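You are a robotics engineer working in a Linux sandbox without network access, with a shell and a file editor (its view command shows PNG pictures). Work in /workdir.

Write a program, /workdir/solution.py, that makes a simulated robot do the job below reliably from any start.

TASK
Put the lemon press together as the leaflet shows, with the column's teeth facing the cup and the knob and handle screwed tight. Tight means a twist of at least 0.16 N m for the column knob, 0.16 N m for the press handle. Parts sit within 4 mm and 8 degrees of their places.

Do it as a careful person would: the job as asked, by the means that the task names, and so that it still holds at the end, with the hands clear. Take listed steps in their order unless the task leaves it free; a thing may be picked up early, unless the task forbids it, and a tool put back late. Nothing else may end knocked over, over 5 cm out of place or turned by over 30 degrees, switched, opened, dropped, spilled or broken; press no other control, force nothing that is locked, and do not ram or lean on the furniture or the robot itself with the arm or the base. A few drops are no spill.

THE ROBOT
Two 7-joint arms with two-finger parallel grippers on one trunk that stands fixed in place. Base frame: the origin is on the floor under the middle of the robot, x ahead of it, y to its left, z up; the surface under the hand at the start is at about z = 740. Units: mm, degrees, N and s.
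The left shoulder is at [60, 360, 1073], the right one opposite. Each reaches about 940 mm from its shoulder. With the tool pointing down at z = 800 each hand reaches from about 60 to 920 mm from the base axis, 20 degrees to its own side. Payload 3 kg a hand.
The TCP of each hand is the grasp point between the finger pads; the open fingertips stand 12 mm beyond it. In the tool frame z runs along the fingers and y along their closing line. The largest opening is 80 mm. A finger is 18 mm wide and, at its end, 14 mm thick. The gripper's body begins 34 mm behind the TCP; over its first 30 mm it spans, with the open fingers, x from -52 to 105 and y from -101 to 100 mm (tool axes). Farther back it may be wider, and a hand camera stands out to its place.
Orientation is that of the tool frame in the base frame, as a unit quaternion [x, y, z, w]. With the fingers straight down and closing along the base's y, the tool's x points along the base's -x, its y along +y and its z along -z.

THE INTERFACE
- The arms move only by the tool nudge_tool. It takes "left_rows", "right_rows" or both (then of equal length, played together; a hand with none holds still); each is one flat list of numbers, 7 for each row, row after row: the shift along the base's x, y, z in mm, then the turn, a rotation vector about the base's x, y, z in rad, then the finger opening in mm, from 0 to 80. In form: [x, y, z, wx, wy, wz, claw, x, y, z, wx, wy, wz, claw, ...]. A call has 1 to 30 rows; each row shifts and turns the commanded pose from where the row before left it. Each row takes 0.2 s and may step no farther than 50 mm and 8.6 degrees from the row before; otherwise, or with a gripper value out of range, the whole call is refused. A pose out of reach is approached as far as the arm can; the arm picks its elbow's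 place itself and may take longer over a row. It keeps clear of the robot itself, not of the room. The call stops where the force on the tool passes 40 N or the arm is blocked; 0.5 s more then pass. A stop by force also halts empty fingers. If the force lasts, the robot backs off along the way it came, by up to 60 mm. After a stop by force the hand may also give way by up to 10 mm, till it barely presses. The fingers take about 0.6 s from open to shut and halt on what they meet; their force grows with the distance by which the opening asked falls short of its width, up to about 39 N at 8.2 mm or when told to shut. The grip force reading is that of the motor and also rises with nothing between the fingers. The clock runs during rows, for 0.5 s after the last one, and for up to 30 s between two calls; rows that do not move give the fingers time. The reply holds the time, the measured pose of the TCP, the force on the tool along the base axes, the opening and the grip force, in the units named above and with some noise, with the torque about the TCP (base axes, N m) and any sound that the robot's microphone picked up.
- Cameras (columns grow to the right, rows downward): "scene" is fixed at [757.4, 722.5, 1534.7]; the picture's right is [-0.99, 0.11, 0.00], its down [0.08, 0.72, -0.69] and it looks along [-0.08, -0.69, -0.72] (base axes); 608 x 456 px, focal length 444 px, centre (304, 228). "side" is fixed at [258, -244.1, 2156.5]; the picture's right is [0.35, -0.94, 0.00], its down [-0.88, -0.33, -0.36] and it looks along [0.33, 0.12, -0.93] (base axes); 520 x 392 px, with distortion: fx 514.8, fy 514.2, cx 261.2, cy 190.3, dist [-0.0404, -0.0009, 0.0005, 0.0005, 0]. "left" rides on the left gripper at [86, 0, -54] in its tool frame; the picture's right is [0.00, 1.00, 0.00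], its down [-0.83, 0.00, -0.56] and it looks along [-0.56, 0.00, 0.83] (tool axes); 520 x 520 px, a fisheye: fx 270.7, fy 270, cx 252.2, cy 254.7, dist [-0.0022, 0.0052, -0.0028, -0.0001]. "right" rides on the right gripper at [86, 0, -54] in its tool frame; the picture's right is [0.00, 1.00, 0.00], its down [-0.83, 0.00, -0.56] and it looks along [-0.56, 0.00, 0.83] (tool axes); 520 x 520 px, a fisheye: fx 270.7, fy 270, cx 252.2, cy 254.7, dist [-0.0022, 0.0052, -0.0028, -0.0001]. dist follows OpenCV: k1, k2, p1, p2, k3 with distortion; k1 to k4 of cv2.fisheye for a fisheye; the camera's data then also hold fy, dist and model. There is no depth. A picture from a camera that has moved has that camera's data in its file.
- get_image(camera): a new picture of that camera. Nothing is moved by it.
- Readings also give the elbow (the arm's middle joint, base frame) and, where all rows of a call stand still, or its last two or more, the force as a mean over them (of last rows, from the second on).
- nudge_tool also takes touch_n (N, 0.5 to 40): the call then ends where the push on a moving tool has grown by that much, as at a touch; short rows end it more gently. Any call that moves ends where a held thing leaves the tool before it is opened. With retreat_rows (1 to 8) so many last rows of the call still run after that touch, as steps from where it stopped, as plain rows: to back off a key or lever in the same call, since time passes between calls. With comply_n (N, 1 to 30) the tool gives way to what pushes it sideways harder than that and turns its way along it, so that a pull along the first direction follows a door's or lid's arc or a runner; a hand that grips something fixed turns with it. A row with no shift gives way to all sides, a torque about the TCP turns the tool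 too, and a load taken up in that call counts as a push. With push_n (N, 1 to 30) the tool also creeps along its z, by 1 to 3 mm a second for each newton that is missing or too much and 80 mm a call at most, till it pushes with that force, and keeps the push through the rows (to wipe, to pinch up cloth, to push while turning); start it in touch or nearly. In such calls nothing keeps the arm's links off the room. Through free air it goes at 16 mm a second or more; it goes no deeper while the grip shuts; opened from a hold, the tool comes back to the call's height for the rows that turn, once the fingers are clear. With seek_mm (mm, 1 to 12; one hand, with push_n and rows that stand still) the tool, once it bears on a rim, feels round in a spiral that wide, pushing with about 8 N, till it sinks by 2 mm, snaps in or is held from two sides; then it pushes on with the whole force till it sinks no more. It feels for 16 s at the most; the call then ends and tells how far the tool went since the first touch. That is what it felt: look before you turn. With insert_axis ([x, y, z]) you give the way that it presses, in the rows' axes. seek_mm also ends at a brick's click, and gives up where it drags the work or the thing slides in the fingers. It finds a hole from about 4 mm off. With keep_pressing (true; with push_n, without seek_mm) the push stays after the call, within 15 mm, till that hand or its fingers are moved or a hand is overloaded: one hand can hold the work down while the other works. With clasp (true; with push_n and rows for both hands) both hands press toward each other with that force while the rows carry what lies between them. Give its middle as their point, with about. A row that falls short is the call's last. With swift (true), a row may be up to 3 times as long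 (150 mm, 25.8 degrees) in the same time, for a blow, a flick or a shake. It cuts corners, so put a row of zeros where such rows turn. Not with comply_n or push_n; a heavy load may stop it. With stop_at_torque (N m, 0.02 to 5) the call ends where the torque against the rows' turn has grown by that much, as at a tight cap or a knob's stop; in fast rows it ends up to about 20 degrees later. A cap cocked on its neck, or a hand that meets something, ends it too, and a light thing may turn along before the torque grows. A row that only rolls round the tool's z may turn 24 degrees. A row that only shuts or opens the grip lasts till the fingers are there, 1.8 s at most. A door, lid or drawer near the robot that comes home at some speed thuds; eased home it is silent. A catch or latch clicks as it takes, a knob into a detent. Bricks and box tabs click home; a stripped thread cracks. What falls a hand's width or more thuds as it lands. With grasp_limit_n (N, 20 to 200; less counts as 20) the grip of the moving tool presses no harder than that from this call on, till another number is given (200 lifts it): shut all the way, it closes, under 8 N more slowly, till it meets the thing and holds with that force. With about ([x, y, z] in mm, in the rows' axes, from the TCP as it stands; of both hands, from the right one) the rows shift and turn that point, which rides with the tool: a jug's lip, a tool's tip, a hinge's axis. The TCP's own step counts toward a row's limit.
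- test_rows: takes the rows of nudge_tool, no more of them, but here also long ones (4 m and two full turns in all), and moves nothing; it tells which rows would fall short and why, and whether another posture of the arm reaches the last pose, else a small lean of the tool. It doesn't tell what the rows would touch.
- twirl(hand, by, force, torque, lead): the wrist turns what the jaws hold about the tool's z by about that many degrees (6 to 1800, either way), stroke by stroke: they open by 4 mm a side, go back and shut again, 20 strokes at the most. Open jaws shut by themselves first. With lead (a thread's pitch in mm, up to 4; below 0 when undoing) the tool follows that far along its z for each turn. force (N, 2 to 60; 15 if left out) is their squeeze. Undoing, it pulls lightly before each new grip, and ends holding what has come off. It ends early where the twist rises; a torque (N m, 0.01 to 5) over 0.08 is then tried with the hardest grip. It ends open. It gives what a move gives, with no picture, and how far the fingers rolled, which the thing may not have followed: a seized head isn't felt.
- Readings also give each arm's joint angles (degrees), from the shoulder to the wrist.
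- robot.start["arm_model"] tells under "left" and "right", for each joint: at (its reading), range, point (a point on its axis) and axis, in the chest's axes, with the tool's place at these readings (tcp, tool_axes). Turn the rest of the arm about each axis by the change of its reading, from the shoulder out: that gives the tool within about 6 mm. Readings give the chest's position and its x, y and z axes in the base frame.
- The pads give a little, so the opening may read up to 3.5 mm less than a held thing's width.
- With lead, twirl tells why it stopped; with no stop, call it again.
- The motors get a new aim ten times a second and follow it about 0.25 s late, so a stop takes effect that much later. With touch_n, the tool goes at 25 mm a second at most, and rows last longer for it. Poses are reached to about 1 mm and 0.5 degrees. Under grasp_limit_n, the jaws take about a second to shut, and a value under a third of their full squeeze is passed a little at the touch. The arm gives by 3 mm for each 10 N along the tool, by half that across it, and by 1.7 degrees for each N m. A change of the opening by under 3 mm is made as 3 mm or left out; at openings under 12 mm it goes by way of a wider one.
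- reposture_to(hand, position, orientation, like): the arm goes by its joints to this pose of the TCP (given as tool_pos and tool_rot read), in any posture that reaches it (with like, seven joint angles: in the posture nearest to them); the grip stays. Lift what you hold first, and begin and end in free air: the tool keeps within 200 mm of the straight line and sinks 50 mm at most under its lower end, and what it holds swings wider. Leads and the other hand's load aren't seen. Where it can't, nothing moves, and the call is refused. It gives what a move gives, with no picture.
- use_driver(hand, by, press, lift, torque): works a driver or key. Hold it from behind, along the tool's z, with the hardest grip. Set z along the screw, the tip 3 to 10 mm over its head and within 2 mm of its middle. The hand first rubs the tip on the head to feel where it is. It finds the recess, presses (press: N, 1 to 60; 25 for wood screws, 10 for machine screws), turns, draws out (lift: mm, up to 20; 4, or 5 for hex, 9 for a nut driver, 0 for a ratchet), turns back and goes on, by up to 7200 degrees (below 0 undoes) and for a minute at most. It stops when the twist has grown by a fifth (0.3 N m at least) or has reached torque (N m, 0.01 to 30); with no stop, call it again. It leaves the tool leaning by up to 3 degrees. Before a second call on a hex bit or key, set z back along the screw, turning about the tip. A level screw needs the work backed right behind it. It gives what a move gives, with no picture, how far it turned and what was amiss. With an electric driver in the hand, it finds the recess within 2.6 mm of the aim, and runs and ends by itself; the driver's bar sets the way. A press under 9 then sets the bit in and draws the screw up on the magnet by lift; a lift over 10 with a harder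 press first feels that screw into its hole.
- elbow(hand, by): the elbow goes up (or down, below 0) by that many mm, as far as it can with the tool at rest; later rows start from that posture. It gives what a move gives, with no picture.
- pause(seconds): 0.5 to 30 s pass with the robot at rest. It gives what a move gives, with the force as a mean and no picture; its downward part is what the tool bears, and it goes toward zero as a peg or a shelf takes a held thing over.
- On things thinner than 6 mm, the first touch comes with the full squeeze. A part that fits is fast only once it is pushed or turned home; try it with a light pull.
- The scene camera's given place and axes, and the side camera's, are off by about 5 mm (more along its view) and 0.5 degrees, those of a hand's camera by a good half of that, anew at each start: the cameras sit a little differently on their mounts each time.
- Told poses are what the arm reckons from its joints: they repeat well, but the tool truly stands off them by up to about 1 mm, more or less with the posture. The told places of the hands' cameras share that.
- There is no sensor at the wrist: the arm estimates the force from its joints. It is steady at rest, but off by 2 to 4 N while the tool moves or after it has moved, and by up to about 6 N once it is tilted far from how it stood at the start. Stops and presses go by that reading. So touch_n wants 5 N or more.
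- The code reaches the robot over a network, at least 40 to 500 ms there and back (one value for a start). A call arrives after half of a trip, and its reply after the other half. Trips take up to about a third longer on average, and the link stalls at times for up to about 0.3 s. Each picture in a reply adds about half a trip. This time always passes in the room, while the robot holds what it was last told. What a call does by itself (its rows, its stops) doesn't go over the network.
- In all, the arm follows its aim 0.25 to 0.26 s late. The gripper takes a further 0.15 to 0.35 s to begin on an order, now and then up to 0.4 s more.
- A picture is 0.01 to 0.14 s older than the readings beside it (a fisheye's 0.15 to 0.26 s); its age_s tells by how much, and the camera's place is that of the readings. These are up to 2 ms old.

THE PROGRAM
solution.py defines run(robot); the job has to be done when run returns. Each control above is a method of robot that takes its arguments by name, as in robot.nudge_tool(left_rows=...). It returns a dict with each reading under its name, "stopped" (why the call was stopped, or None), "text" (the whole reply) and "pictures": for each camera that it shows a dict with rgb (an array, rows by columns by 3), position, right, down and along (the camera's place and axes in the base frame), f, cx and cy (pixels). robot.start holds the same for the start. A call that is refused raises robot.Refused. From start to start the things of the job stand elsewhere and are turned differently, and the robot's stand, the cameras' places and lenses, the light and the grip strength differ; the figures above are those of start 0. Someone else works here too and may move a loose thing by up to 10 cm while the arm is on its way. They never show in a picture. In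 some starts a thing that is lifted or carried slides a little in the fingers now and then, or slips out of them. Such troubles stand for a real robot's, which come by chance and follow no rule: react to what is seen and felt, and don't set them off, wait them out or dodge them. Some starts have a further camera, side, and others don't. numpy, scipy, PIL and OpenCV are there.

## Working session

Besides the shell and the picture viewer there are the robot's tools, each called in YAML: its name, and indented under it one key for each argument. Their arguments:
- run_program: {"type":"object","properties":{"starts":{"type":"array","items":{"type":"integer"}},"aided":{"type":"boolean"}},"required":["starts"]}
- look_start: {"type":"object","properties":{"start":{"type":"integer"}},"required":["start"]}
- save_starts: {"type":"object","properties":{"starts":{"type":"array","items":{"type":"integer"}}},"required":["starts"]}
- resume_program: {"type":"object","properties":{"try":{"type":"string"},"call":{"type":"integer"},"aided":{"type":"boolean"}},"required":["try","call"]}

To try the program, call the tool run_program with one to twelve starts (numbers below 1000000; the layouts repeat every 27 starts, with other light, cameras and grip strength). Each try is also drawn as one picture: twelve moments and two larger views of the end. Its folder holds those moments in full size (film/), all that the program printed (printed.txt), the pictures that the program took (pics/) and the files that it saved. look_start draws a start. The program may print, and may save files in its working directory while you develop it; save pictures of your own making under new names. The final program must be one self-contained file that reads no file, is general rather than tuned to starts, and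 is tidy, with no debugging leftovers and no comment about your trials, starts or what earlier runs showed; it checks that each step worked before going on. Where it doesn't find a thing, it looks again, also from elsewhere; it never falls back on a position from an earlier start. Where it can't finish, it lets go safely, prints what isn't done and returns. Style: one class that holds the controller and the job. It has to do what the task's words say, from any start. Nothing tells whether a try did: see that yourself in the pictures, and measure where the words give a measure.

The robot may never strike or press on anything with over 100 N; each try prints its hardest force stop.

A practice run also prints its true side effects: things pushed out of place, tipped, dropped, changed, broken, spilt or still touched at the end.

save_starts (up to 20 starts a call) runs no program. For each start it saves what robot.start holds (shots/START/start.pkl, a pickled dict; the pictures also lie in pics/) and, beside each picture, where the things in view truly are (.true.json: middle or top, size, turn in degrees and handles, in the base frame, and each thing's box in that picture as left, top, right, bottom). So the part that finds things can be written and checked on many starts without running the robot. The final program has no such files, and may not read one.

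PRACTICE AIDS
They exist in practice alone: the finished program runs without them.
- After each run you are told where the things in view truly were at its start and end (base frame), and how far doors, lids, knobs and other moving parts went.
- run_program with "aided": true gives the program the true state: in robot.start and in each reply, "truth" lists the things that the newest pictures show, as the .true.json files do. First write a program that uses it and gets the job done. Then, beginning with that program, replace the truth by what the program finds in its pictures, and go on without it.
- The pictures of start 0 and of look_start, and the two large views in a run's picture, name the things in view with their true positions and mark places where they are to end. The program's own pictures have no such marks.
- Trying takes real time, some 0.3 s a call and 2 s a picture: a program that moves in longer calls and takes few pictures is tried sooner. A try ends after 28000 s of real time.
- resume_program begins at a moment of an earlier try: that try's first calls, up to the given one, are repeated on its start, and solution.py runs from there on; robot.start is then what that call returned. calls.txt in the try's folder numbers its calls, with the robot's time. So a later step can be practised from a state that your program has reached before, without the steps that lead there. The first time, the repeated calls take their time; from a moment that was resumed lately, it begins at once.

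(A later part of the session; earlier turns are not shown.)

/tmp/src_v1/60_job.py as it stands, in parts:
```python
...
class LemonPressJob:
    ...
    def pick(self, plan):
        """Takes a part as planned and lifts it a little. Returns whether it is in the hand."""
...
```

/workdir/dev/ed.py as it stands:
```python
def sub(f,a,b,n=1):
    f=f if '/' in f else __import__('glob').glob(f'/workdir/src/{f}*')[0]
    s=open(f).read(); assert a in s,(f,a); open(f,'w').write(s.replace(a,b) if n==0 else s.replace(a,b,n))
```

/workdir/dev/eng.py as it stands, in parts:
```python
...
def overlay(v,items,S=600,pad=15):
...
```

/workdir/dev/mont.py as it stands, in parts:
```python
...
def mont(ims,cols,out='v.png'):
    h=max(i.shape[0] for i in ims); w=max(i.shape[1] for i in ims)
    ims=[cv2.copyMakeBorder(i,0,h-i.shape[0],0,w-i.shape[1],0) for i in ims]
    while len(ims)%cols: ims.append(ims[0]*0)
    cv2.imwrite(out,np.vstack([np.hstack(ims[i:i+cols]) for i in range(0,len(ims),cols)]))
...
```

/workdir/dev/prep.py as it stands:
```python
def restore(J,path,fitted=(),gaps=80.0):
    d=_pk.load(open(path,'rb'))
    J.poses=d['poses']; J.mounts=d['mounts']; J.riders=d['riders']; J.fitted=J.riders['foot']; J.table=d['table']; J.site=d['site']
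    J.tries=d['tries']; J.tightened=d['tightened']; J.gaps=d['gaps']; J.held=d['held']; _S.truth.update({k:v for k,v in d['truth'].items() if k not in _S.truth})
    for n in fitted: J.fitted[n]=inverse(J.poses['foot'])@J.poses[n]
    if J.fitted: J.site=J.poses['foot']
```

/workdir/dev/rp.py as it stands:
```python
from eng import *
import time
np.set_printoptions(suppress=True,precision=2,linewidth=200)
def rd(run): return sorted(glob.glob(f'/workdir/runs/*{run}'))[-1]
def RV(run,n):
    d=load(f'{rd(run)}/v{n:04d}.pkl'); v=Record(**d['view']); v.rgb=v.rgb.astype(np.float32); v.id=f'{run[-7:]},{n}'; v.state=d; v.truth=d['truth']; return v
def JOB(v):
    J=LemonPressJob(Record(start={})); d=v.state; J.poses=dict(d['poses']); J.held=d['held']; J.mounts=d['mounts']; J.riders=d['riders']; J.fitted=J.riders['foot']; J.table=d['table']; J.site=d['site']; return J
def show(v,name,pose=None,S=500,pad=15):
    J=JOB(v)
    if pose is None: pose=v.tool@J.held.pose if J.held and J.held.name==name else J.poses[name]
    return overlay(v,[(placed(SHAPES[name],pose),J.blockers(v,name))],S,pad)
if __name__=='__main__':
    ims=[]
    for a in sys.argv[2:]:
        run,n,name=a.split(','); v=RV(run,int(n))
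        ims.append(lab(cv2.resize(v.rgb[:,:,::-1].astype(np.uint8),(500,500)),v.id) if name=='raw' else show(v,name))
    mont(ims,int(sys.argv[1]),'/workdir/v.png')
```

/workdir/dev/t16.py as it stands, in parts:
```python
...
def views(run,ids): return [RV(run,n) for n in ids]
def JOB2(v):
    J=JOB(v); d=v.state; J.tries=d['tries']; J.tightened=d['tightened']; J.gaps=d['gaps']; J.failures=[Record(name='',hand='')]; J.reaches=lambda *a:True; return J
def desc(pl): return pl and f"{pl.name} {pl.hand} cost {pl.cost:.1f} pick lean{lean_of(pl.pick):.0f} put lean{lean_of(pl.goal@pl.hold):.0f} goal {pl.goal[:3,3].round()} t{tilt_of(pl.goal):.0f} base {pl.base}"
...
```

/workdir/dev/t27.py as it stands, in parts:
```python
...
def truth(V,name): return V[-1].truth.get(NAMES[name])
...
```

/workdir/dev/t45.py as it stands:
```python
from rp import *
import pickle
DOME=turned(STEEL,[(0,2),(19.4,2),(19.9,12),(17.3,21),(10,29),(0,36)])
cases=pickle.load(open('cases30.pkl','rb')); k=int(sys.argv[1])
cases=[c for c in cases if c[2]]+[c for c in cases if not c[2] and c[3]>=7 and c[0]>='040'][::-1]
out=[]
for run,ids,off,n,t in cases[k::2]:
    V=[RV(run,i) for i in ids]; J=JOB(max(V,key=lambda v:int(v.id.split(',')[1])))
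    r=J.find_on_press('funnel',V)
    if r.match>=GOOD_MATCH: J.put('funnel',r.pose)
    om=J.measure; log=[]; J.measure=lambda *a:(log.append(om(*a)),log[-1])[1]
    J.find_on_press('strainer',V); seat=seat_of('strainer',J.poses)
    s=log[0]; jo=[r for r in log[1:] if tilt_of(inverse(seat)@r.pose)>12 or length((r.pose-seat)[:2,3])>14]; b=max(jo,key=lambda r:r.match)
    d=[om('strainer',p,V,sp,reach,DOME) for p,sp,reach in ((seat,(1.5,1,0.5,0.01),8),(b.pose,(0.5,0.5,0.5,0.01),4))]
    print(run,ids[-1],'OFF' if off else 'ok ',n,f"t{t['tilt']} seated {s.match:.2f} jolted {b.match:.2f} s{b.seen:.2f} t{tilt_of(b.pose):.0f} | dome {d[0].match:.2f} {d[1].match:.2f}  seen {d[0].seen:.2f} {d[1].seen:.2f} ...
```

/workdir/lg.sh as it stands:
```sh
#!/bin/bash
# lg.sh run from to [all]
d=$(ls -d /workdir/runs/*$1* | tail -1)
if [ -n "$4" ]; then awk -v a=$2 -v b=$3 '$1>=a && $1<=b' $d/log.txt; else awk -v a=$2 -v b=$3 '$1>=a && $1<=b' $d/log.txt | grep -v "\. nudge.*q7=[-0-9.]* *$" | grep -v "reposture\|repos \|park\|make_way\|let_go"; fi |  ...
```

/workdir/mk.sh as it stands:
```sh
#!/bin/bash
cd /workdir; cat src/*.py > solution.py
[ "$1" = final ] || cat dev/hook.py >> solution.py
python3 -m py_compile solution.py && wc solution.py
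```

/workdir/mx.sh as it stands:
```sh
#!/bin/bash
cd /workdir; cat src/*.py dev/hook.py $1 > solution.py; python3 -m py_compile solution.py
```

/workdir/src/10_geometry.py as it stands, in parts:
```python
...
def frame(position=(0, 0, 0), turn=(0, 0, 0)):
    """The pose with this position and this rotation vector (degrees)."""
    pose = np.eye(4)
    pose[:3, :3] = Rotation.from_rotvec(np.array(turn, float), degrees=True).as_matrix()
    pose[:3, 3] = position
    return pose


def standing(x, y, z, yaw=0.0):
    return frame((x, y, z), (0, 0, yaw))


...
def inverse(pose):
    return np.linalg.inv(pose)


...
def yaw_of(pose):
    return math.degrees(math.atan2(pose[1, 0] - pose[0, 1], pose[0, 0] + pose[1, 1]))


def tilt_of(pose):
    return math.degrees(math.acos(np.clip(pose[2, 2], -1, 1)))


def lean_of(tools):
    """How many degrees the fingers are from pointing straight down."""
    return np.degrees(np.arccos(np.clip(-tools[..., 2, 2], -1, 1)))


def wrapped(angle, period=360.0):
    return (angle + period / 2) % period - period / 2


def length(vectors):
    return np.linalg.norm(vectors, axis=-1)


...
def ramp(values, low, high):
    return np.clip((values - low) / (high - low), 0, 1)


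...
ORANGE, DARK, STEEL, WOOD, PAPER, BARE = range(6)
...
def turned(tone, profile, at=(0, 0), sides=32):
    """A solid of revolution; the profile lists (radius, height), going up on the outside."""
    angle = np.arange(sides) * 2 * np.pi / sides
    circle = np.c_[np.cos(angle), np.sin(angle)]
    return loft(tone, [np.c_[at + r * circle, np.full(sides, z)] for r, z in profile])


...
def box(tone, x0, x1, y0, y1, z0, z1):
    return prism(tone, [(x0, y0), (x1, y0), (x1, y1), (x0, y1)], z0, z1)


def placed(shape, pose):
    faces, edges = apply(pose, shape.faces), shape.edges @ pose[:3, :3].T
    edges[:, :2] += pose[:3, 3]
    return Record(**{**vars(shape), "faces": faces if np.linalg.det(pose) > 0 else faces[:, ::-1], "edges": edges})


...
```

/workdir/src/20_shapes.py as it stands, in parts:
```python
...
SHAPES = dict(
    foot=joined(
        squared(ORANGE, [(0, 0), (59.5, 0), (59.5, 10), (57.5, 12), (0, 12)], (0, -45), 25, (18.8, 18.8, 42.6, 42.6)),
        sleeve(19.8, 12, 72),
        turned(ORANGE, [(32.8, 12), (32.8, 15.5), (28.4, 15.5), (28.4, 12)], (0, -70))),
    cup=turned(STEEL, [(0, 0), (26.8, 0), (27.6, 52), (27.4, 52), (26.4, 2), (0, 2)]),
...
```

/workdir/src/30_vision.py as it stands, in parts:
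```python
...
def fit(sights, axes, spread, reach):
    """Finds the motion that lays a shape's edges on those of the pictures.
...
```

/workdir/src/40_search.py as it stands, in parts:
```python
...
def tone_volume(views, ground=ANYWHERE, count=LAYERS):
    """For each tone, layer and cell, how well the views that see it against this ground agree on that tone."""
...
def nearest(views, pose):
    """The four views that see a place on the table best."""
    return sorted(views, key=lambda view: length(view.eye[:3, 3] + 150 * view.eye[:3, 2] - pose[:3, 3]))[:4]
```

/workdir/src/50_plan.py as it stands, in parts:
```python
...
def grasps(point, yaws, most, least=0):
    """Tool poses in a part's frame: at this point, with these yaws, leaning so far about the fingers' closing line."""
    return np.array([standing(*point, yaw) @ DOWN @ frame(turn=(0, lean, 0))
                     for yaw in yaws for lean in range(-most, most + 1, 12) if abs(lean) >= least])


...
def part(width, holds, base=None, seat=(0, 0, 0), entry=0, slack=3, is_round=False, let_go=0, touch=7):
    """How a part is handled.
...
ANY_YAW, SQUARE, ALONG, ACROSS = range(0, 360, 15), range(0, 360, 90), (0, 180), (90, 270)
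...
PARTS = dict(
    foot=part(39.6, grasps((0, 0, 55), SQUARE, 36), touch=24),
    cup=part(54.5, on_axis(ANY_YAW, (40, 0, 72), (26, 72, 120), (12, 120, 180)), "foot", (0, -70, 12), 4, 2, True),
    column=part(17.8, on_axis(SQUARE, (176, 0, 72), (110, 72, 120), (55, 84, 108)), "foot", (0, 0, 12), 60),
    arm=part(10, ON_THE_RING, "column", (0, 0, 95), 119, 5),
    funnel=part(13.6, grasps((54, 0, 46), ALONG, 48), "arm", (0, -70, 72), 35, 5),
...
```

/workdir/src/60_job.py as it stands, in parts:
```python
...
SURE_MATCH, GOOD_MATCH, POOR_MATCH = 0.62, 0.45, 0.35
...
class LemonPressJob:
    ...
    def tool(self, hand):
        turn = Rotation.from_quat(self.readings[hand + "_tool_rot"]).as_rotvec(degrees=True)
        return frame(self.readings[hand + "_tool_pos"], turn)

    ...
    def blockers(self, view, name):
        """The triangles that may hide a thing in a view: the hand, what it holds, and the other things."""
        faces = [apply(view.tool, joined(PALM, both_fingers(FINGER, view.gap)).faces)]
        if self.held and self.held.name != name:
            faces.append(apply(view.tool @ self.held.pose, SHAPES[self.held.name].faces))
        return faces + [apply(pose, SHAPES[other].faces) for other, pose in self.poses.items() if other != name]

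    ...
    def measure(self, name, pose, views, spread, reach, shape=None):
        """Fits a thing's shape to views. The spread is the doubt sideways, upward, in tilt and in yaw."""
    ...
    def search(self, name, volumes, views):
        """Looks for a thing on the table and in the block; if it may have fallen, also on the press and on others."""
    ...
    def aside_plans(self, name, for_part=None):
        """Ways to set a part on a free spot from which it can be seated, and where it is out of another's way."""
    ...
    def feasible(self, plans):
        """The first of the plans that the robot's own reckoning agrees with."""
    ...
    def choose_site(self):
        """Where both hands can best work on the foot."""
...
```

```bash
cd /workdir/dev; export OMP_NUM_THREADS=1; cat /tmp/o45?.txt | awk '$3=="ok"{d=($9-$7)+($15-$14); printf "%.2f ", d}'; echo; pkill -f t45.py; python3 - <<'E'
from ed import sub
sub('20','CLOUDS = {','DOME = turned(STEEL, [(0, 2), (19.4, 2), (19.9, 12), (17.3, 21), (10, 29), (0, 36)])            # of the strainer\nCLOUDS = {')
sub('60','''        bonus = 0.03
        if name == "strainer":                                  # it rests seated, well aslant or far out on the rim
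            seated.pose, bonus = seat, 0.08
            jolted = [result for result in jolted
                      if tilt_of(inverse(seat) @ result.pose) > 12 or length((result.pose - seat)[:2, 3]) > 14]
        return max([seated, *jolted], key=lambda result: result.match + bonus * (result is seated))
''','''        if name == "strainer":                                  # it rests seated, well aslant or far out on the rim
            seated.pose = seat
            jolted = [result for result in sorted(jolted, key=lambda result: -result.match)
                      if tilt_of(inverse(seat) @ result.pose) > 12 or length((result.pose - seat)[:2, 3]) > 14][:1]
            for result, doubt in zip([seated, *jolted], (1.4, 0.5)):    # its rim may pass for the funnel's
                dome = self.measure(name, result.pose, views, (doubt, doubt, 0.5, 0), 8, DOME)
                result.match = (result.match + dome.match) / 2
        return max([seated, *jolted], key=lambda result: result.match + 0.035 * (result is seated))
''')
sub('60','''        if self.site is None:
            self.site = self.choose_site()
        if self.fitted or''','''        if self.fitted or''')
sub('60','''            return self.feasible(self.aside_plans(self.held.name))
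''','''            return self.feasible(self.aside_plans(self.held.name))
        if self.site is None:
            self.site = self.choose_site()
''')
E
cd ..; ./mk.sh; cd dev; cat > t46.py <<'E'
from t16 import *
import re
TAB=box(DARK,40,63.7,-6.8,6.8,38.4,48)
runs=[os.path.basename(d) for d in sorted(glob.glob('/workdir/runs/04[13]_*'))]
for run in runs[int(sys.argv[1])::2]:
    L=open(rd(run)+'/log.txt').read()
    V=views(run,[i for i in range(1,22) if os.path.exists(f'{rd(run)}/v{i:04d}.pkl')]); 
    nxt=[i for i in range(22,60) if os.path.exists(f'{rd(run)}/v{i:04d}.pkl')]
    if not nxt: continue
    J=JOB2(RV(run,nxt[0]))
    for v in V: v.eye=v.tool@J.mounts[v.hand]
    t=V[-1].truth[NAMES['funnel']]; p=J.poses['funnel']; p=p@standing(0,0,0,t['yaw']-yaw_of(p)); near=nearest(V,p)
    out=run
    m=re.search(r'locate funnel \[v(\d+)\] \[4 ',L)
    for VV,JJ in [(near,J)]+([([v:=RV(run,int(m.group(1)))],JOB2(v))] if m else []):
      p=JJ.poses['funnel']; t=VV[-1].truth[NAMES['funnel']]; p=p@standing(0,0,0,t['yaw']-yaw_of(p))
      R=[JJ.measure('funnel',p@standing(0,0,0,y),VV,(2,0.3,0.3,3),8) for y in (0,-14,14,-28,28)]
      Q=[JJ.measure('funnel',r.pose,VV,(.3,0.3,0.3,1),4,TAB) for r in R]
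      e=[abs(wrapped(yaw_of(r.pose)-t['yaw']))>5 for r in R]
      out+=f" | full {R[0].match:.2f} {max([r.match for r,x in zip(R,e) if x])-R[0].match:+.2f} tab {Q[0].match:.2f} {max([r.match for r,x in zip(Q,e) if x])-Q[0].match:+.2f}"
    print(out,flush=True)
E
python3 t46.py 0 > /tmp/a.txt & python3 t46.py 1 > /tmp/b.txt; wait; cat /tmp/a.txt /tmp/b.txt
```

```text
-0.18 -0.20 -0.21 -0.15 -0.27 -0.15 -0.22 -0.08 -0.35 -0.13 -0.26 -0.31 -0.11 -0.09 -0.03 -0.20 -0.01 -0.07 -0.04 -0.17 -0.20 -0.19 -0.11 -0.12 
 1635 10419 88170 solution.py
041_start60 | full 0.74 -0.03 tab 0.64 -0.30 | full 0.74 -0.05 tab 0.62 -0.25
041_start62 | full 0.71 -0.03 tab 0.75 -0.39 | full 0.64 -0.02 tab 0.72 -0.47
041_start64 | full 0.71 -0.03 tab 0.68 -0.36 | full 0.73 -0.07 tab 0.75 -0.39
041_start66 | full 0.70 -0.03 tab 0.71 -0.34 | full 0.63 -0.02 tab 0.66 -0.35
041_start68 | full 0.68 -0.03 tab 0.67 -0.32 | full 0.65 -0.07 tab 0.68 -0.38
041_start70 | full 0.68 -0.03 tab 0.65 -0.33 | full 0.69 -0.03 tab 0.51 -0.19
043_start72 | full 0.72 -0.04 tab 0.76 -0.38 | full 0.61 -0.02 tab 0.70 -0.40
043_start76 | full 0.75 -0.05 tab 0.83 -0.46 | full 0.66 -0.09 tab 0.68 -0.42
043_start80 | full 0.71 -0.04 tab 0.73 -0.37 | full 0.65 -0.03 tab 0.69 -0.50
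043_start82 | full 0.69 -0.04 tab 0.74 -0.40 | full 0.60 -0.04 tab 0.61 -0.27
041_start61 | full 0.67 -0.02 tab 0.62 -0.26
041_start63 | full 0.66 -0.04 tab 0.77 -0.35 | full 0.70 -0.07 tab 0.73 -0.39
041_start65 | full 0.71 -0.04 tab 0.73 -0.36 | full 0.63 -0.06 tab 0.65 -0.32
041_start67 | full 0.72 -0.03 tab 0.66 -0.27
041_start69 | full 0.70 -0.03 tab 0.73 -0.32 | full 0.55 -0.01 tab 0.77 -0.45
041_start71 | full 0.72 -0.04 tab 0.77 -0.36 | full 0.60 -0.03 tab 0.79 -0.37
043_start73 | full 0.71 -0.03 tab 0.63 -0.29 | full 0.60 -0.02 tab 0.69 -0.41
043_start75 | full 0.74 -0.03 tab 0.66 -0.32 | full 0.74 -0.07 tab 0.66 -0.33
043_start77 | full 0.74 -0.05 tab 0.78 -0.39 | full 0.68 -0.08 tab 0.71 -0.38
043_start79 | full 0.78 -0.04 tab 0.83 -0.40 | full 0.63 -0.02 tab 0.70 -0.44
043_start81 | full 0.68 -0.04 tab 0.72 -0.33 | full 0.67 -0.06 tab 0.74 -0.34
043_start83 | full 0.73 -0.03 tab 0.69 -0.29 | full 0.66 -0.04 tab 0.53 -0.10
```

```bash
cd /workdir/dev; export OMP_NUM_THREADS=1; cat prep.py; python3 - <<'E'
from ed import sub
sub('20','''# Each part of the press stands''','''TAB = box(DARK, 40, 63.7, -6.8, 6.8, 38.4, 48)                  # the funnel's
DOME = turned(STEEL, [(0, 2), (19.4, 2), (19.9, 12), (17.3, 21), (10, 29), (0, 36)])    # the strainer's

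# Each part of the press stands''')
sub('20','DOME = turned(STEEL, [(0, 2), (19.4, 2), (19.9, 12), (17.3, 21), (10, 29), (0, 36)])            # of the strainer\n','')
sub('20','''(0, 4)]),
        box(DARK, 40, 63.7, -6.8, 6.8, 38.4, 48)),''','''(0, 4)]), TAB),''')
sub('60','''        if name == "funnel" and tilt_of(best.pose) > 15:        # tipped over, its tab may point any way
            near, spun = nearest(views, best.pose), [best.pose @ standing(0, 0, 0, yaw) for yaw in range(0, 360, 12)]
            best = max((self.measure(name, pose, near, (2, 1, 3, 6), 8) for pose in spun), key=lambda fit: fit.match)
''','')
sub('60','''        result = self.measure(name, self.poses[name], views, spread, reach)
        if result.match >= GOOD_MATCH:
''','''        result = self.measure(name, self.poses[name], views, spread, reach)
        if name == "funnel" and name not in self.fitted:
            result = self.measure(name, self.by_its_tab(result.pose, views), views, (0.7, 0.3, 0.3, 2.5), 8)
        if result.match >= GOOD_MATCH:
''')
sub('60','''    def locate_held(self, views):''','''    def by_its_tab(self, pose, views):
        """The funnel's pose, spun so that its tab fits best: the rest of it fits at any spin."""
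        most = 175 if tilt_of(pose) > 15 else 28
        spun = [pose @ standing(0, 0, 0, yaw) for yaw in range(-most, most + 1, 7)]
        tabs = [self.measure("funnel", pose, views, (0.5, 0.5, 0.3, 1.2), 8, TAB) for pose in spun]
        return spun[np.argmax([merit(tab) for tab in tabs])]

    def locate_held(self, views):''')
sub('30','''def light_on(''','''def merit(result):
    """A fit's match, with a discount if little of the shape is in sight: a few points may match by chance."""
    return result.match - 0.3 * ramp(result.seen, 0.45, 0.15)


def light_on(''')
sub('60','''            results.append(self.measure(name, pose, near, fine, 6, shape))
''','''            results.append(self.measure(name, pose, near, fine, 6, shape))
            results[-1].match = merit(results[-1]) if name in PARTS else results[-1].match
''')
sub('50','''def part(width, holds, base=None, seat=(0, 0, 0), entry=0, slack=3, is_round=False, let_go=0, touch=7):
    """How a part is handled.

    It is gripped across its width and lowered onto its base. The seat is its place in the foot's frame. Entry and
    let_go are heights over the seat: where it meets its base, and where the hand is done lowering it, within slack.
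    """
    return Record(width=width, opening=min(80, width + 22), holds=holds, base=base, seat=frame(seat), entry=entry,
                  slack=slack, is_round=is_round, let_go=let_go, touch=touch)
''','''def part(width, holds, base=None, seat=(0, 0, 0), entry=0, slack=3, is_round=False, let_go=0, touch=7, spares=()):
    """How a part is handled.

    It is gripped across its width, in a spare hold only at need, and lowered onto its base. The seat is its place in
    the foot's frame. Entry and let_go are heights over the seat: where it meets its base, and where the hand is done
    lowering it, within slack.
    """
    return Record(width=width, opening=min(80, width + 22), holds=np.array([*holds, *spares]), base=base, entry=entry,
                  prices=np.repeat([0, 5], [len(holds), len(spares)]), seat=frame(seat), slack=slack, touch=touch,
                  is_round=is_round, let_go=let_go)
''')
sub('50','''    foot=part(39.6, grasps((0, 0, 55), SQUARE, 36), touch=24),''','''    foot=part(39.6, grasps((0, 0, 55), ALONG, 36), touch=24, spares=grasps((0, 0, 55), ACROSS, 36)),''')
sub('50','''funnel=part(13.6, grasps((54, 0, 46), ALONG, 48), "arm", (0, -70, 72), 35, 5),''','''funnel=part(10.5, grasps((54, 0, 46), ALONG, 48), "arm", (0, -70, 72), 35, 5, spares=ON_THE_RIM),''')
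sub('50','ON_THE_KNOB = ','ON_THE_RIM = np.concatenate([standing(0, 0, 0, yaw) @ grasps((37, 0, 42), ACROSS, 48) for yaw in range(45, 316, 9)])\nON_THE_KNOB = ')
sub('60','''        picks = poses[name] @ spec.holds[(lean_of(spec.holds) < 1) | (not upright)]
        cost = np.zeros(len(picks))
        if name == "foot":                                      # it sags, unless the fingers close along its length
            cost += 5 * abs(spec.holds[:, 0, 1])
''','''        allowed = (lean_of(spec.holds) < 1) | (not upright)
        picks, cost = poses[name] @ spec.holds[allowed], spec.prices[allowed]
''')
sub('60','(abs(picks[:, 2, 1]) < 0.35)','(abs(picks[:, 2, 1]) < 0.25)')
E
cd ..; ./mk.sh; cd dev; grep -n "merit" ../src/*.py | cut -c1-150; cat > t47.py <<'E'
from t16 import *
import re
ims=[]
for run,n in (('043_start73',236),('043_start76',263),('043_start83',228),('042_start9',0),('042_start13',0),('040_start58',0))[int(sys.argv[1])::2]:
    L=open(rd(run)+'/log.txt').read()
    m=[m for m in re.finditer(r'^ *(\d+) .*search funnel \[arr arr\] \[(.*?)\] = None \(',L,re.M) if int(m.group(1))==n or not n][-1]
    V=views(run,[int(x[1:]) for x in m.group(2).split()]); J=JOB2(V[-1]); J.poses.pop('funnel',None); t0=time.time()
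    J.search('funnel',(tone_volume(V),tone_volume(V,J.table)),V); p=J.poses['funnel']
    print(run,f'{time.time()-t0:.0f}s',round(tilt_of(p)),'closing z',p[2,1].round(2),'tab z',p[2,0].round(2)); pl=J.feasible(J.aside_plans('funnel')); print('  ',desc(pl),pl and (pl.hold[:3,3].round(),pl.pick[2,1].round(2)))
    ims+=[overlay(v,[(placed(SHAPES['funnel'],p),J.blockers(v,'funnel'))],250,20) for v in nearest(V,p)[:2]]
mont(ims,6,f'/workdir/v{2+int(sys.argv[1])}.png')
E
python3 t47.py 0 > /tmp/a.txt 2>&1 & python3 t47.py 1 > /tmp/b.txt 2>&1; wait; cat /tmp/a.txt /tmp/b.txt; python3 -c "
import cv2,numpy as np; cv2.imwrite('/workdir/v.png',np.vstack([cv2.imread('/workdir/v2.png'),cv2.imread('/workdir/v3.png')]))"
```

```text
def restore(J,path,fitted=(),gaps=80.0):
    d=_pk.load(open(path,'rb'))
    J.poses=d['poses']; J.mounts=d['mounts']; J.riders=d['riders']; J.fitted=J.riders['foot']; J.table=d['table']; J.site=d['site']
    J.tries=d['tries']; J.tightened=d['tightened']; J.gaps=d['gaps']; J.held=d['held']; _S.truth.update({k:v for k,v in d['truth'].items() if k not in _S.truth})
    for n in fitted: J.fitted[n]=inverse(J.poses['foot'])@J.poses[n]
    if J.fitted: J.site=J.poses['foot']
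 1649 10519 88903 solution.py
../src/30_vision.py:84:    merit = ((peak >= before) & (peak > after)) * np.sqrt(peak) * np.exp(-(offsets / 2.5) ** 2)
../src/30_vision.py:85:    best = np.arange(len(peak)), merit.argmax(1)
../src/30_vision.py:87:    found = merit[best] > 0
../src/30_vision.py:109:    merit = np.sqrt(saturated(strength)).astype(np.float32)
../src/30_vision.py:110:    merit = cv2.GaussianBlur(merit, (0, 1), pitch) - cv2.GaussianBlur(merit, (0, 1), 8 + 2 * pitch)
../src/30_vision.py:111:    merit[:, [0, -1]] = 0
../src/30_vision.py:114:    return steps[np.argmax(merit[some, slots].mean(1) - 0.004 * np.sum(steps ** 2, 1))]
../src/30_vision.py:152:def merit(result):
../src/60_job.py:268:        return spun[np.argmax([merit(tab) for tab in tabs])]
../src/60_job.py:279:            return Record(pose=result.motion @ pose, match=result.match, merit=result.match + bonus)
../src/60_job.py:287:        best = max(results, key=lambda result: result.merit)
../src/60_job.py:334:            results[-1].match = merit(results[-1]) if name in PARTS else results[-1].match
043_start73 67s 49 closing z -0.61 tab z -0.43
   funnel right cost 11.4 pick lean13 put lean36 goal [ 755. -325.  740.] t0 base None (array([-30.,  22.,  42.]), np.float64(-0.01))
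043_start83 60s 48 closing z -0.59 tab z -0.45
   funnel right cost 11.8 pick lean24 put lean24 goal [ 730. -350.  740.] t0 base None (array([ 26., -26.,  42.]), np.float64(0.11))
042_start13 69s 36 closing z 0.24 tab z -0.53
   funnel right cost 14.1 pick lean25 put lean12 goal [ 630. -350.  740.] t0 base None (array([50.,  2., 52.]), np.float64(0.24))
043_start76 70s 48 closing z 0.57 tab z -0.48
   funnel right cost 10.5 pick lean25 put lean24 goal [ 730. -325.  740.] t0 base None (array([-33., -17.,  42.]), np.float64(-0.16))
042_start9 66s 48 closing z 0.55 tab z -0.5
   funnel right cost 17.9 pick lean12 put lean36 goal [ 705. -225.  740.] t0 base None (array([-26., -26.,  42.]), np.float64(0.04))
040_start58 72s 45 closing z 0.27 tab z -0.65
   funnel right cost 10.5 pick lean9 put lean36 goal [ 730. -325.  740.] t0 base None (array([-17., -33.,  42.]), np.float64(0.05))
```

View /workdir/v.png

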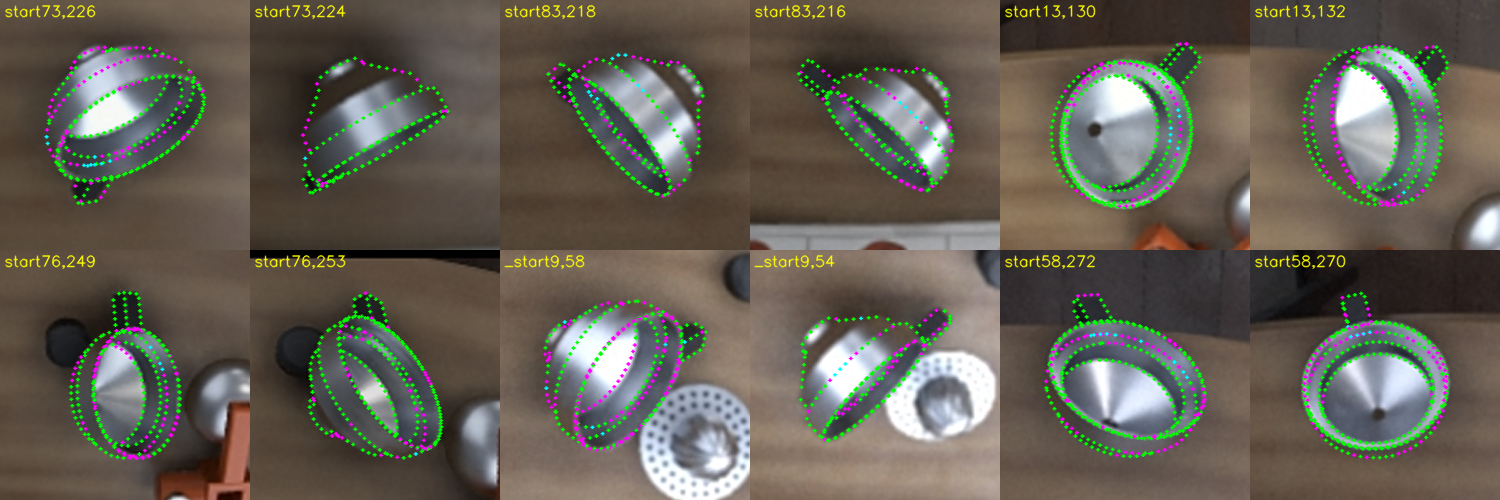

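```bash
cd /workdir; sed -i 's/def merit(result)/def worth(result)/' src/30_vision.py; sed -i 's/\[merit(tab) for/[worth(tab) for/; s/= merit(results\[-1\])/= worth(results[-1])/' src/60_job.py; grep -n "^21[01]\|^ *21[01]\b" runs/043_start73/calls.txt | cut -c1-100; cat dev/prep.py > dev/x6.py; cat >> dev/x6.py <<'E'

def PREP(J):
    c=round(J.readings['clock'])
    run,n=min({367:('043_start73',199),386:('043_start83',193),404:('043_start76',232)}.items(),key=lambda kv:abs(kv[0]-c))[1]
    restore(J,f'/workdir/runs/{run}/v{n:04d}.pkl'); J.held=None; J.poses.pop('funnel',None); J.failures=[Record(name='',hand='')]
    np_=J.next_plan
    def nxt():
        if 'funnel' in J.fitted: raise RuntimeError('drill over')
        return np_()
    J.next_plan=nxt
E
./mx.sh dev/x6.py
```

```text
210:210 367.4 s reposture_to
211:211 369.7 s nudge_tool
```

resume_program:
  try: "043_start73"
  call: 210
  aided: true

```text
start 73: the program ran to its end; ended at 538 s after 72 calls; force stops 0; side effects: none; picture: runs/044_start73/film.png
truly, at the start (base frame, mm): press foot middle [706.0, 72.0, 776.0], turned 68.0 degrees; juice cup middle [717.0, 510.0, 766.0], turned 21.0 degrees; toothed column middle [775.0, 330.0, 847.0], turned -8.0 degrees; ring arm middle [635.0, 280.0, 753.0], turned -160.0 degrees; juice funnel middle [763.0, -333.0, 764.0], turned 7.0 degrees; strainer cone middle [894.0, 125.0, 758.0], turned 31.0 degrees; return spring middle [904.0, 280.0, 758.0], turned -49.0 degrees; press head middle [786.0, -112.0, 763.0], turned 86.0 degrees; column knob middle [609.0, -60.0, 750.0], turned 116.0 degrees; press handle middle [764.0, 255.0, 833.0], turned -98.0 degrees; drying block middle [770.0, 295.0, 764.0], turned -98.0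 degrees
truly, at the end (base frame, mm): press foot middle [700.0, 44.0, 776.0], turned -179.0 degrees; juice cup middle [700.0, 69.0, 778.0], turned -23.0 degrees; toothed column middle [701.0, 0.0, 853.0], turned -179.0 degrees; ring arm middle [700.0, 49.0, 848.0], turned -179.0 degrees; juice funnel middle [724.0, -276.0, 764.0], turned 18.0 degrees; strainer cone middle [656.0, -226.0, 758.0], turned -1.0 degrees; return spring middle [904.0, 280.0, 758.0], turned -49.0 degrees; press head middle [786.0, -112.0, 763.0], turned 86.0 degrees; column knob middle [609.0, -60.0, 750.0], turned 116.0 degrees; press handle middle [764.0, 255.0, 833.0], turned -98.0 degrees
Looking again: the right hand was held up on its way.
Looking again: the right hand was held up on its way.
Looking again: the right hand was held up on its way.
Looking again: the right hand was held up on its way.
Looking again: the right hand was held up on its way.
Looking again: the right hand was held up on its way.
Looking again: the right hand was held up on its way.
Looking again: the right hand was held up on its way.
Stopped: there is no way to fit the funnel. Not fitted: funnel, strainer, spring, head, knob, handle.
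calls 72 wall 159s aside:funnel | STOP@40:the arm was blocked (forea | !!@41 | aside:funnel | STOP@43:the arm was blocked; the c | !!@44 | aside:funnel | STOP@46:the arm was blocked (forea | !!@47 | aside:funnel | STOP@49:the arm was blocked (forea | !!@50 | aside:funnel | STOP@53:the arm was blocked (forea | !!@54 | aside:funnel | STOP@56:the arm was blocked (forea | !!@57 | aside:funnel | STOP@59:the arm was blocked; the c | !!@60 | aside:funnel | STOP@62:the arm was blocked (forea | !!@63 | aside:funnel | STOP@65:the arm was blocked; the c
```

```bash
cd /workdir; ./lg.sh 044_start73 26 48 all | cut -c1-330; grep "^ *3[89]\|^ *40 " runs/044_start73/log.txt | grep -o "E\[.*" | cut -c1-300
```

```text
 26 413.6 . repos r (419.7,-340.0,1089.7 y-0.1 t0.2) g79.6/0 F[1.4, 2.1, 0.4] T[-0.33, 0.16, 0.06] q7=3.7 {'position': [420.0, -340.0, 1090.0], 'like': [4.4, -34.6, -1.2, 149.0, -0.6, 65.6, 3.9], 'ori
 26 413.6 < park = None 
 26 413.6 fit m0.63 s0.40 d[2.2 1.2 0. ] r[-0. 0. -0.2]
 26 413.6 locate leaflet [v24 v16 v18 v22] [6 0.30 0.01 4] 18 = 0.63 (984.5,-180.0,740.5 y-90.3 t0.0) ERR(1.3,0.0,0.5 y-0) truetilt 0 z740.0
 26 413.6 fit m0.60 s0.44 d[-1.7 0.2 0.3] r[-0. 0. 0.2]
 26 413.6 locate foot [v24 v22 v20 v18] [6 0.30 0.01 4] 18 = 0.60 (701.4,0.1,739.9 y-179.7 t0.3) ERR(1.4,1.0,-0.5 y-1) truetilt 0 z740.0
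 26 413.6 fit m0.77 s0.94 d[0.1 0.2 0.1] r[0. 0. 0.1]
 26 413.6 locate block [v6 v20 v2 v4] [6 0.30 0.01 4] 18 = 0.77 (768.6,294.6,740.1 y-98.0 t0.0) ERR(-1.4,-0.4,0.1 y-0) truetilt 0 z740.0
 26 413.6 fit m0.74 s0.72 d[-0.1 -1.3 0.2] r[0. 0. 0.1]
 26 413.6 locate head [v24 v22 v18 v16] [6 0.30 0.01 4] 18 = 0.74 (742.8,-117.1,740.6 y85.7 t0.0) ERR(0.2,0.8,0.6 y-0) truetilt 0 z740.0
 26 413.6 fit m0.78 s0.85 d[0.9 0.5 0.2] r[-0. 0. 0.]
 26 413.6 locate strainer [v24 v12 v22 v16] [6 0.30 0.01 4] 18 = 0.78 (656.0,-225.7,741.7 y-30.3 t0.9) ERR(-0.2,0.3,1.2 y-29) truetilt 0 z740.0
 26 413.6 fit m0.68 s0.75 d[0.4 0.1 0. ] r[-0. -0. 0.]
 26 413.6 locate spring [v6 v20 v8 v4] [6 0.30 0.01 4] 18 = 0.68 (902.7,279.8,740.0 y0.0 t0.0) ERR(-1.3,-0.2,1.5 y49) truetilt 0 z740.0
 26 413.6 fit m0.92 s1.00 d[ 1. -0.3 0.1] r[-0. -0. 0.]
 26 413.6 locate knob [v22 v24 v20 v18] [6 0.30 0.01 4] 18 = 0.92 (609.3,-59.2,740.4 y0.0 t0.0) ERR(0.3,0.8,0.4 y-116) truetilt 0 z740.0
 26 413.6 find_on_press funnel [v24 v22 v20 v18] = m0.30 s0.56(701.8,70.9,811.6 y-178.7 t4.4) 
 26 413.6 locate funnel [v16 v14 v24 v12] [2 0.30 0.01 2] 4 = 0.73 (743.7,-298.7,751.6 y-19.4 t48.7) ERR(-0.7,-0.7,41.8 y11) truetilt 48 z699.0
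 26 413.6 search funnel [arr arr] [v2 v4 v6 v8 v12 v14 v16 v18] = None (743.7,-298.7,751.6 y-19.4 t48.7) ERR(-0.7,-0.7,41.8 y11) truetilt 48 z699.0 cpu54
 26 413.6 > take_stock [v24 v22 v20 v18]
 26 413.6 < take_stock = None cup column arm
 26 413.6 < survey = None cpu64
 26 413.6 hindrances funnel = [] 
 26 413.6 feasible [] = None 
 27 413.6 feasible [<funnel right cost 12.3 goal(730.0,-350.0,740.0 y45.0 t0.0) hold(-26.2,26.2,42.0 y45.0 t36.0)> = <funnel right cost 12.3 goal(730.0,-350.0,740.0 y45.0 t0.0) hold(-26.2,26.2,42.0 y4
 27 413.6 next_plan = <funnel right cost 12.3 goal(730.0,-350.0,740.0 y45.0 t0.0) hold(-26.2,26.2,42.0 y45.0 t36.0)> cpu4
 27 413.6 > carry_out <funnel right cost 12.3 goal(730.0,-350.0,740.0 y45.0 t0.0) hold(-26.2,26.2,42.0 y45.0 t36.0)>
 27 413.6 > grasp <funnel right cost 12.3 goal(730.0,-350.0,740.0 y45.0 t0.0) hold(-26.2,26.2,42.0 y45.0 t36.0)>
 28 447.7 . nudge r (751.2,-248.2,835.9 y28.5 t14.9) g32.6/0 F[1.2, 1.3, -0.9] T[-0.19, -0.01, 0.03] q7=-8.8 
 29 447.7 > watch v29
 29 447.7 fit m0.75 s0.28 d[-0.6 3.4 0.1] r[-0. 0. -0.8]
 29 447.7 fit m0.85 s0.10 d[ 0.4 -3.4 0.1] r[ 0. 0. -0.]
 29 447.7 fit m0.74 s0.48 d[0.7 0.2 0.1] r[ 0. -0. -0.1]
 29 447.7 fit m0.82 s0.86 d[-0.2 0.4 0.4] r[ 0. 0. -0.]
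 29 447.7 fit m0.66 s0.59 d[0.3 0.8 0.2] r[0.4 0.1 0.2]
 29 447.7 fit m0.00 s0.00 d[ 0. -0. -0.] r[-0. 0. -0.]
 29 447.7 < watch = None 
 30 449.2 . nudge r (751.3,-248.2,829.7 y28.5 t14.9) g32.6/0 F[0.7, 1.5, -1.6] T[0.04, 0.19, 0.18] q7=-8.6 
 31 449.2 fit m0.67 s0.58 d[0.4 0.9 0. ] r[0.4 0.2 0. ]
 31 449.2 fit m0.24 s1.00 d[0. 0.1 0.2] r[-1.1 0.7 -0.4]
 31 449.2 fit m0.19 s1.00 d[0. 0.2 0.2] r[-2. 0.3 -0.7]
 31 449.2 fit m0.26 s1.00 d[0.1 0. 0.2] r[ 0. 0.8 -0.1]
 31 449.2 fit m0.24 s1.00 d[0. 0.1 0.1] r[-0.6 0.6 -0.3]
 31 449.2 fit m0.20 s1.00 d[ 0.1 -0. 0.2] r[0.5 1.3 0.3]
 31 449.2 fit m0.25 s1.00 d[0. 0.1 0.1] r[-1.3 0.3 -0.5]
 31 449.2 fit m0.25 s1.00 d[ 0.1 -0.1 0.4] r[1.5 1.9 0.5]
 31 449.2 fit m0.26 s1.00 d[ 0.1 -0. 0.5] r[1. 1.4 0.2]
 31 449.2 fit m0.27 s1.00 d[ 0.1 -0. 0.2] r[-0.6 0.8 -0. ]
 31 449.2 fit m0.23 s1.00 d[0.1 0. 0.3] r[-0.7 0.6 0.3]
 31 449.2 fit m0.18 s1.00 d[ 0.1 -0. 0.5] r[0. 1.9 0.2]
 31 449.2 fit m0.21 s1.00 d[0.1 0.1 0.3] r[-1.1 0.7 0.2]
 31 449.2 fit m0.18 s1.00 d[ 0.1 -0.1 0.4] r[0.4 0.5 0.2]
 31 449.2 fit m0.15 s1.00 d[ 0.1 -0.1 0.5] r[0.5 0.7 0.2]
 31 449.2 fit m0.22 s1.00 d[ 0. 0.1 -0. ] r[-1.2 0.5 0.3]
 31 449.2 fit m0.16 s1.00 d[-0. -0.1 0.1] r[ 0.8 -0.2 -0.2]
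 31 449.2 fit m0.21 s1.00 d[-0. -0.1 -0. ] r[ 0.6 -0.3 -0.4]
 31 449.2 fit m0.25 s1.00 d[-0. -0.2 0.2] r[ 0.8 -0.5 -0.4]
 31 449.2 fit m0.22 s1.00 d[ 0. 0.1 -0.1] r[-0.2 0.2 0.2]
 31 449.2 fit m0.21 s1.00 d[ 0. -0.2 0.5] r[ 0.4 -0.8 -0.5]
 31 449.2 fit m0.21 s1.00 d[0. 0. 0.1] r[-0.2 -0.1 0.1]
 31 449.2 fit m0.26 s1.00 d[0. 0. 0.1] r[-0.1 -0.1 0.2]
 31 449.2 fit m0.34 s1.00 d[0.1 0.2 0.3] r[-0.6 -0.9 1. ]
 31 449.2 fit m0.39 s1.00 d[-0. -0.1 -0. ] r[ 0.3 -0.4 -0.2]
 31 449.2 fit m0.38 s1.00 d[-0.1 -0.1 -0.2] r[-0.1 0.3 -0.2]
 31 449.2 fit m0.39 s1.00 d[-0. -0. -0.1] r[ 0.2 -0.1 0. ]
 31 449.2 fit m0.26 s1.00 d[-0.1 -0. -0.1] r[-0. 0.3 -0.1]
 31 449.2 fit m0.28 s1.00 d[-0.1 -0.1 -0.2] r[-0.2 0.6 -0.2]
 31 449.2 fit m0.27 s1.00 d[-0.1 -0. -0.2] r[-0.3 1.1 -0.2]
 31 449.2 fit m0.27 s1.00 d[-0.1 -0. -0.3] r[-0.5 1.4 -0.1]
 31 449.2 fit m0.35 s1.00 d[-0.1 -0.1 -0.2] r[-0.5 1.3 -0.2]
 31 449.2 fit m0.35 s1.00 d[-0. -0. -0.1] r[-0.5 0.9 -0.2]
 31 449.2 fit m0.27 s1.00 d[0.1 0.1 0.2] r[ 0.4 -0.5 0.1]
 31 449.2 fit m0.26 s1.00 d[-0.1 -0. -0.2] r[-0.6 0.9 0.1]
 31 449.2 fit m0.37 s1.00 d[-0.1 -0.1 -0.3] r[-1.3 1.4 0.1]
 31 449.2 fit m0.33 s1.00 d[-0.1 -0.1 -0.4] r[-1.7 1.6 0.3]
 31 449.2 fit m0.34 s1.00 d[-0.1 0. -0.2] r[-0.4 1.1 0.5]
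 31 449.2 fit m0.30 s1.00 d[ 0.1 -0. 0.2] r[ 0.4 -0.5 -0.4]
 31 449.2 fit m0.21 s1.00 d[0. 0. 0.] r[-0.1 0. 0. ]
 31 449.2 fit m0.24 s1.00 d[0. 0.1 0.2] r[ 0.7 -0.1 -0. ]
 31 449.2 fit m0.17 s1.00 d[0.1 0.1 0.2] r[ 0.6 -0.1 -0.1]
 31 449.2 fit m0.19 s1.00 d[0. 0.2 0.2] r[0.6 0. 0. ]
 31 449.2 fit m0.17 s1.00 d[-0. 0.2 0.2] r[0.4 0.1 0.1]
 31 449.2 fit m0.22 s1.00 d[-0.1 0.3 0.1] r[ 0.1 -0.2 0.1]
 31 449.2 fit m0.21 s1.00 d[-0.1 0.1 0. ] r[-0.4 -0.3 -0.1]
 31 449.2 fit m0.23 s1.00 d[-0.2 0.3 -0.2] r[-1. -0.6 0.4]
 31 449.2 fit m0.13 s1.00 d[0.1 0. 0.4] r[ 0.9 1. -0.6]
 31 449.2 fit m0.13 s1.00 d[0.1 0. 0.3] r[ 0.8 1. -0.5]
 31 449.2 fit m0.15 s1.00 d[0.1 0.1 0.4] r[ 0.1 1.2 -0.6]
 31 449.2 fit m0.16 s1.00 d[0.1 0.1 0.3] r[ 0.2 1.2 -0.5]
 31 449.2 fit m0.17 s1.00 d[0.1 0. 0.3] r[ 0.3 1.1 -0.4]
 31 449.2 fit m0.65 s0.58 d[ 0. -0. -0.] r[0.2 0.1 0.1]
 31 449.2 locate funnel [v31] [4 0.30 0.30 3] 20 = 0.65 (744.0,-297.7,751.6 y-33.0 t48.6) ERR(-0.8,-1.8,41.8 y-3) truetilt 48 z699.0
 32 452.3 . nudge r (756.9,-245.2,797.6 y18.4 t20.4) g32.6/0 F[-0.3, 0.8, -1.8] T[-0.24, -0.34, 0.11] q7=6.1 
 33 453.3 . nudge r (758.1,-246.4,797.6 y17.8 t20.4) g32.6/0 F[-0.3, 3.0, 0.1] T[-0.32, -0.2, -0.02] q7=6.3 
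 34 454.4 . nudge r (757.4,-246.2,798.2 y18.4 t20.8) g32.6/0 F[0.7, 1.0, -0.9] T[-0.1, -0.1, -0.01] q7=6.3 
 35 456.6 . nudge r (757.5,-245.8,767.9 y18.4 t20.3) g32.6/0 F[1.8, 1.0, -1.7] T[-0.12, 0.09, -0.03] q7=6.7 {'touch_n': 8} 
 36 457.9 . nudge r (758.3,-244.9,771.1 y18.3 t20.6) g8.7/37 F[1.4, 2.3, 4.1] T[-0.17, -0.06, 0.01] q7=6.9 
 36 457.9 < grasp = None 
 36 457.9 > lift <funnel right cost 12.3 goal(730.0,-350.0,740.0 y45.0 t0.0) hold(-26.2,26.2,42.0 y45.0 t36.0)>
 37 459.6 . nudge r (757.1,-246.6,789.6 y18.4 t20.3) g8.3/37 F[2.0, 1.7, -1.9] T[-0.19, -0.03, -0.14] q7=6.1 
 38 459.6 fit m0.33 s0.30 d[-0.7 0.1 -0.4] r[-0.1 -2.2 -0.1]
 38 459.6 fit m0.68 s0.42 d[-0.3 1. -0. ] r[-2.3 0.8 3.9]
 38 459.6 locate_held [v38] = None inhand [ 28.1 -32.5 38.5] world(738.8,-296.9,768.1 y-36.4 t47.8) ERR(-0.7,-1.1,44.0 y-3) truetilt 49 z714.0
 38 459.6 < lift = None 
 38 459.6 > lower <funnel right cost 12.3 goal(730.0,-350.0,740.0 y45.0 t0.0) hold(-26.2,26.2,42.0 y45.0 t36.0)>
 39 461.4 . nudge r (757.2,-245.9,830.6 y18.4 t20.3) g8.3/36 F[1.5, 0.1, -3.2] T[-0.19, 0.15, 0.05] q7=5.2 
 40 465.4 . nudge r (720.5,-305.9,841.9 y61.9 t20.6) g8.3/37 F[-0.2, 1.0, -1.6] T[-0.07, 0.0, -0.14] q7=-56.5 STOP row 13 (right hand): the arm was blocked (forearm on something outside); the commande
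 41 467.1 . pause r (720.6,-305.9,841.9 y61.9 t20.6) g8.3/37 F[0.2, 0.9, -2.4] T[0.0, 0.1, 0.0] q7=-56.4 {'seconds': 1} 
 41 467.1 !! the right hand was held up on its way
 42 467.1 feasible [<funnel right cost 10.0 goal(705.0,-350.0,740.0 y0.0 t0.0) hold(-26.7,24.2,45.0 y48.2 t37.2)> = <funnel right cost 10.0 goal(705.0,-350.0,740.0 y0.0 t0.0) hold(-26.7,24.2,45.0 y48.
 42 467.1 next_plan = <funnel right cost 10.0 goal(705.0,-350.0,740.0 y0.0 t0.0) hold(-26.7,24.2,45.0 y48.2 t37.2)> cpu4
 42 467.1 > carry_out <funnel right cost 10.0 goal(705.0,-350.0,740.0 y0.0 t0.0) hold(-26.7,24.2,45.0 y48.2 t37.2)>
 42 467.1 > lower <funnel right cost 10.0 goal(705.0,-350.0,740.0 y0.0 t0.0) hold(-26.7,24.2,45.0 y48.2 t37.2)>
 43 472.9 . nudge r (713.0,-302.6,845.7 y60.2 t23.7) g8.3/37 F[-2.2, -0.5, -2.1] T[0.11, -0.22, 0.08] q7=-63.1 STOP row 3 (right hand): the arm was blocked; the commanded pose is now the measured one 
 44 474.6 . pause r (713.1,-302.6,845.8 y60.3 t23.8) g8.3/37 F[-2.2, -0.7, -2.0] T[0.11, -0.21, 0.07] q7=-63.0 {'seconds': 1} 
 44 474.6 !! the right hand was held up on its way
 45 474.6 feasible [<funnel right cost 13.0 goal(705.0,-350.0,740.0 y0.0 t0.0) hold(-26.7,24.2,45.0 y48.2 t37.2)> = <funnel right cost 13.0 goal(705.0,-350.0,740.0 y0.0 t0.0) hold(-26.7,24.2,45.0 y48.
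 45 474.6 next_plan = <funnel right cost 13.0 goal(705.0,-350.0,740.0 y0.0 t0.0) hold(-26.7,24.2,45.0 y48.2 t37.2)> cpu3
 45 474.6 > carry_out <funnel right cost 13.0 goal(705.0,-350.0,740.0 y0.0 t0.0) hold(-26.7,24.2,45.0 y48.2 t37.2)>
 45 474.6 > lower <funnel right cost 13.0 goal(705.0,-350.0,740.0 y0.0 t0.0) hold(-26.7,24.2,45.0 y48.2 t37.2)>
 46 480.0 . nudge r (707.2,-302.5,845.8 y58.4 t25.8) g8.2/37 F[0.8, 0.4, -2.5] T[0.04, 0.23, 0.11] q7=-69.2 STOP row 3 (right hand): the arm was blocked (forearm on something outside); the commanded p
 47 481.6 . pause r (707.3,-302.2,845.5 y58.4 t25.8) g8.2/37 F[-0.6, -0.3, -0.5] T[0.16, 0.18, 0.05] q7=-69.2 {'seconds': 1} 
 47 481.6 !! the right hand was held up on its way
 48 481.6 feasible [<funnel right cost 16.0 goal(705.0,-350.0,740.0 y0.0 t0.0) hold(-26.7,24.2,45.0 y48.2 t37.2)> = <funnel right cost 16.0 goal(705.0,-350.0,740.0 y0.0 t0.0) hold(-26.7,24.2,45.0 y48.
 48 481.6 next_plan = <funnel right cost 16.0 goal(705.0,-350.0,740.0 y0.0 t0.0) hold(-26.7,24.2,45.0 y48.2 t37.2)> cpu3
 48 481.6 > carry_out <funnel right cost 16.0 goal(705.0,-350.0,740.0 y0.0 t0.0) hold(-26.7,24.2,45.0 y48.2 t37.2)>
 48 481.6 > lower <funnel right cost 16.0 goal(705.0,-350.0,740.0 y0.0 t0.0) hold(-26.7,24.2,45.0 y48.2 t37.2)>
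E[-282, 1214] Q[16, 49, -3, 78, -18, 61] q7=5.2   
E[-410, 1285] Q[-19, 35, 22, 115, -8, 13] q7=-56.5  STOP stopped in row 13 (right hand): the arm was blocked (forearm on something outside); the commanded pose is now the measured one 
```

```bash
cd /workdir; ls runs/044_start73 runs/044_start73/film | head -60
```

```text
runs/044_start73:
calls.txt
film
film.png
log.txt
pics
printed.txt
solution.py
v0002.pkl
v0004.pkl
v0006.pkl
v0008.pkl
v0012.pkl
v0014.pkl
v0016.pkl
v0018.pkl
v0020.pkl
v0022.pkl
v0024.pkl
v0029.pkl
v0031.pkl
v0038.pkl

runs/044_start73/film:
00_0s.png
01_28s.png
02_82s.png
03_105s.png
04_127s.png
05_162s.png
06_191s.png
07_238s.png
08_288s.png
09_359s.png
10_444s.png
11_538s.png
```

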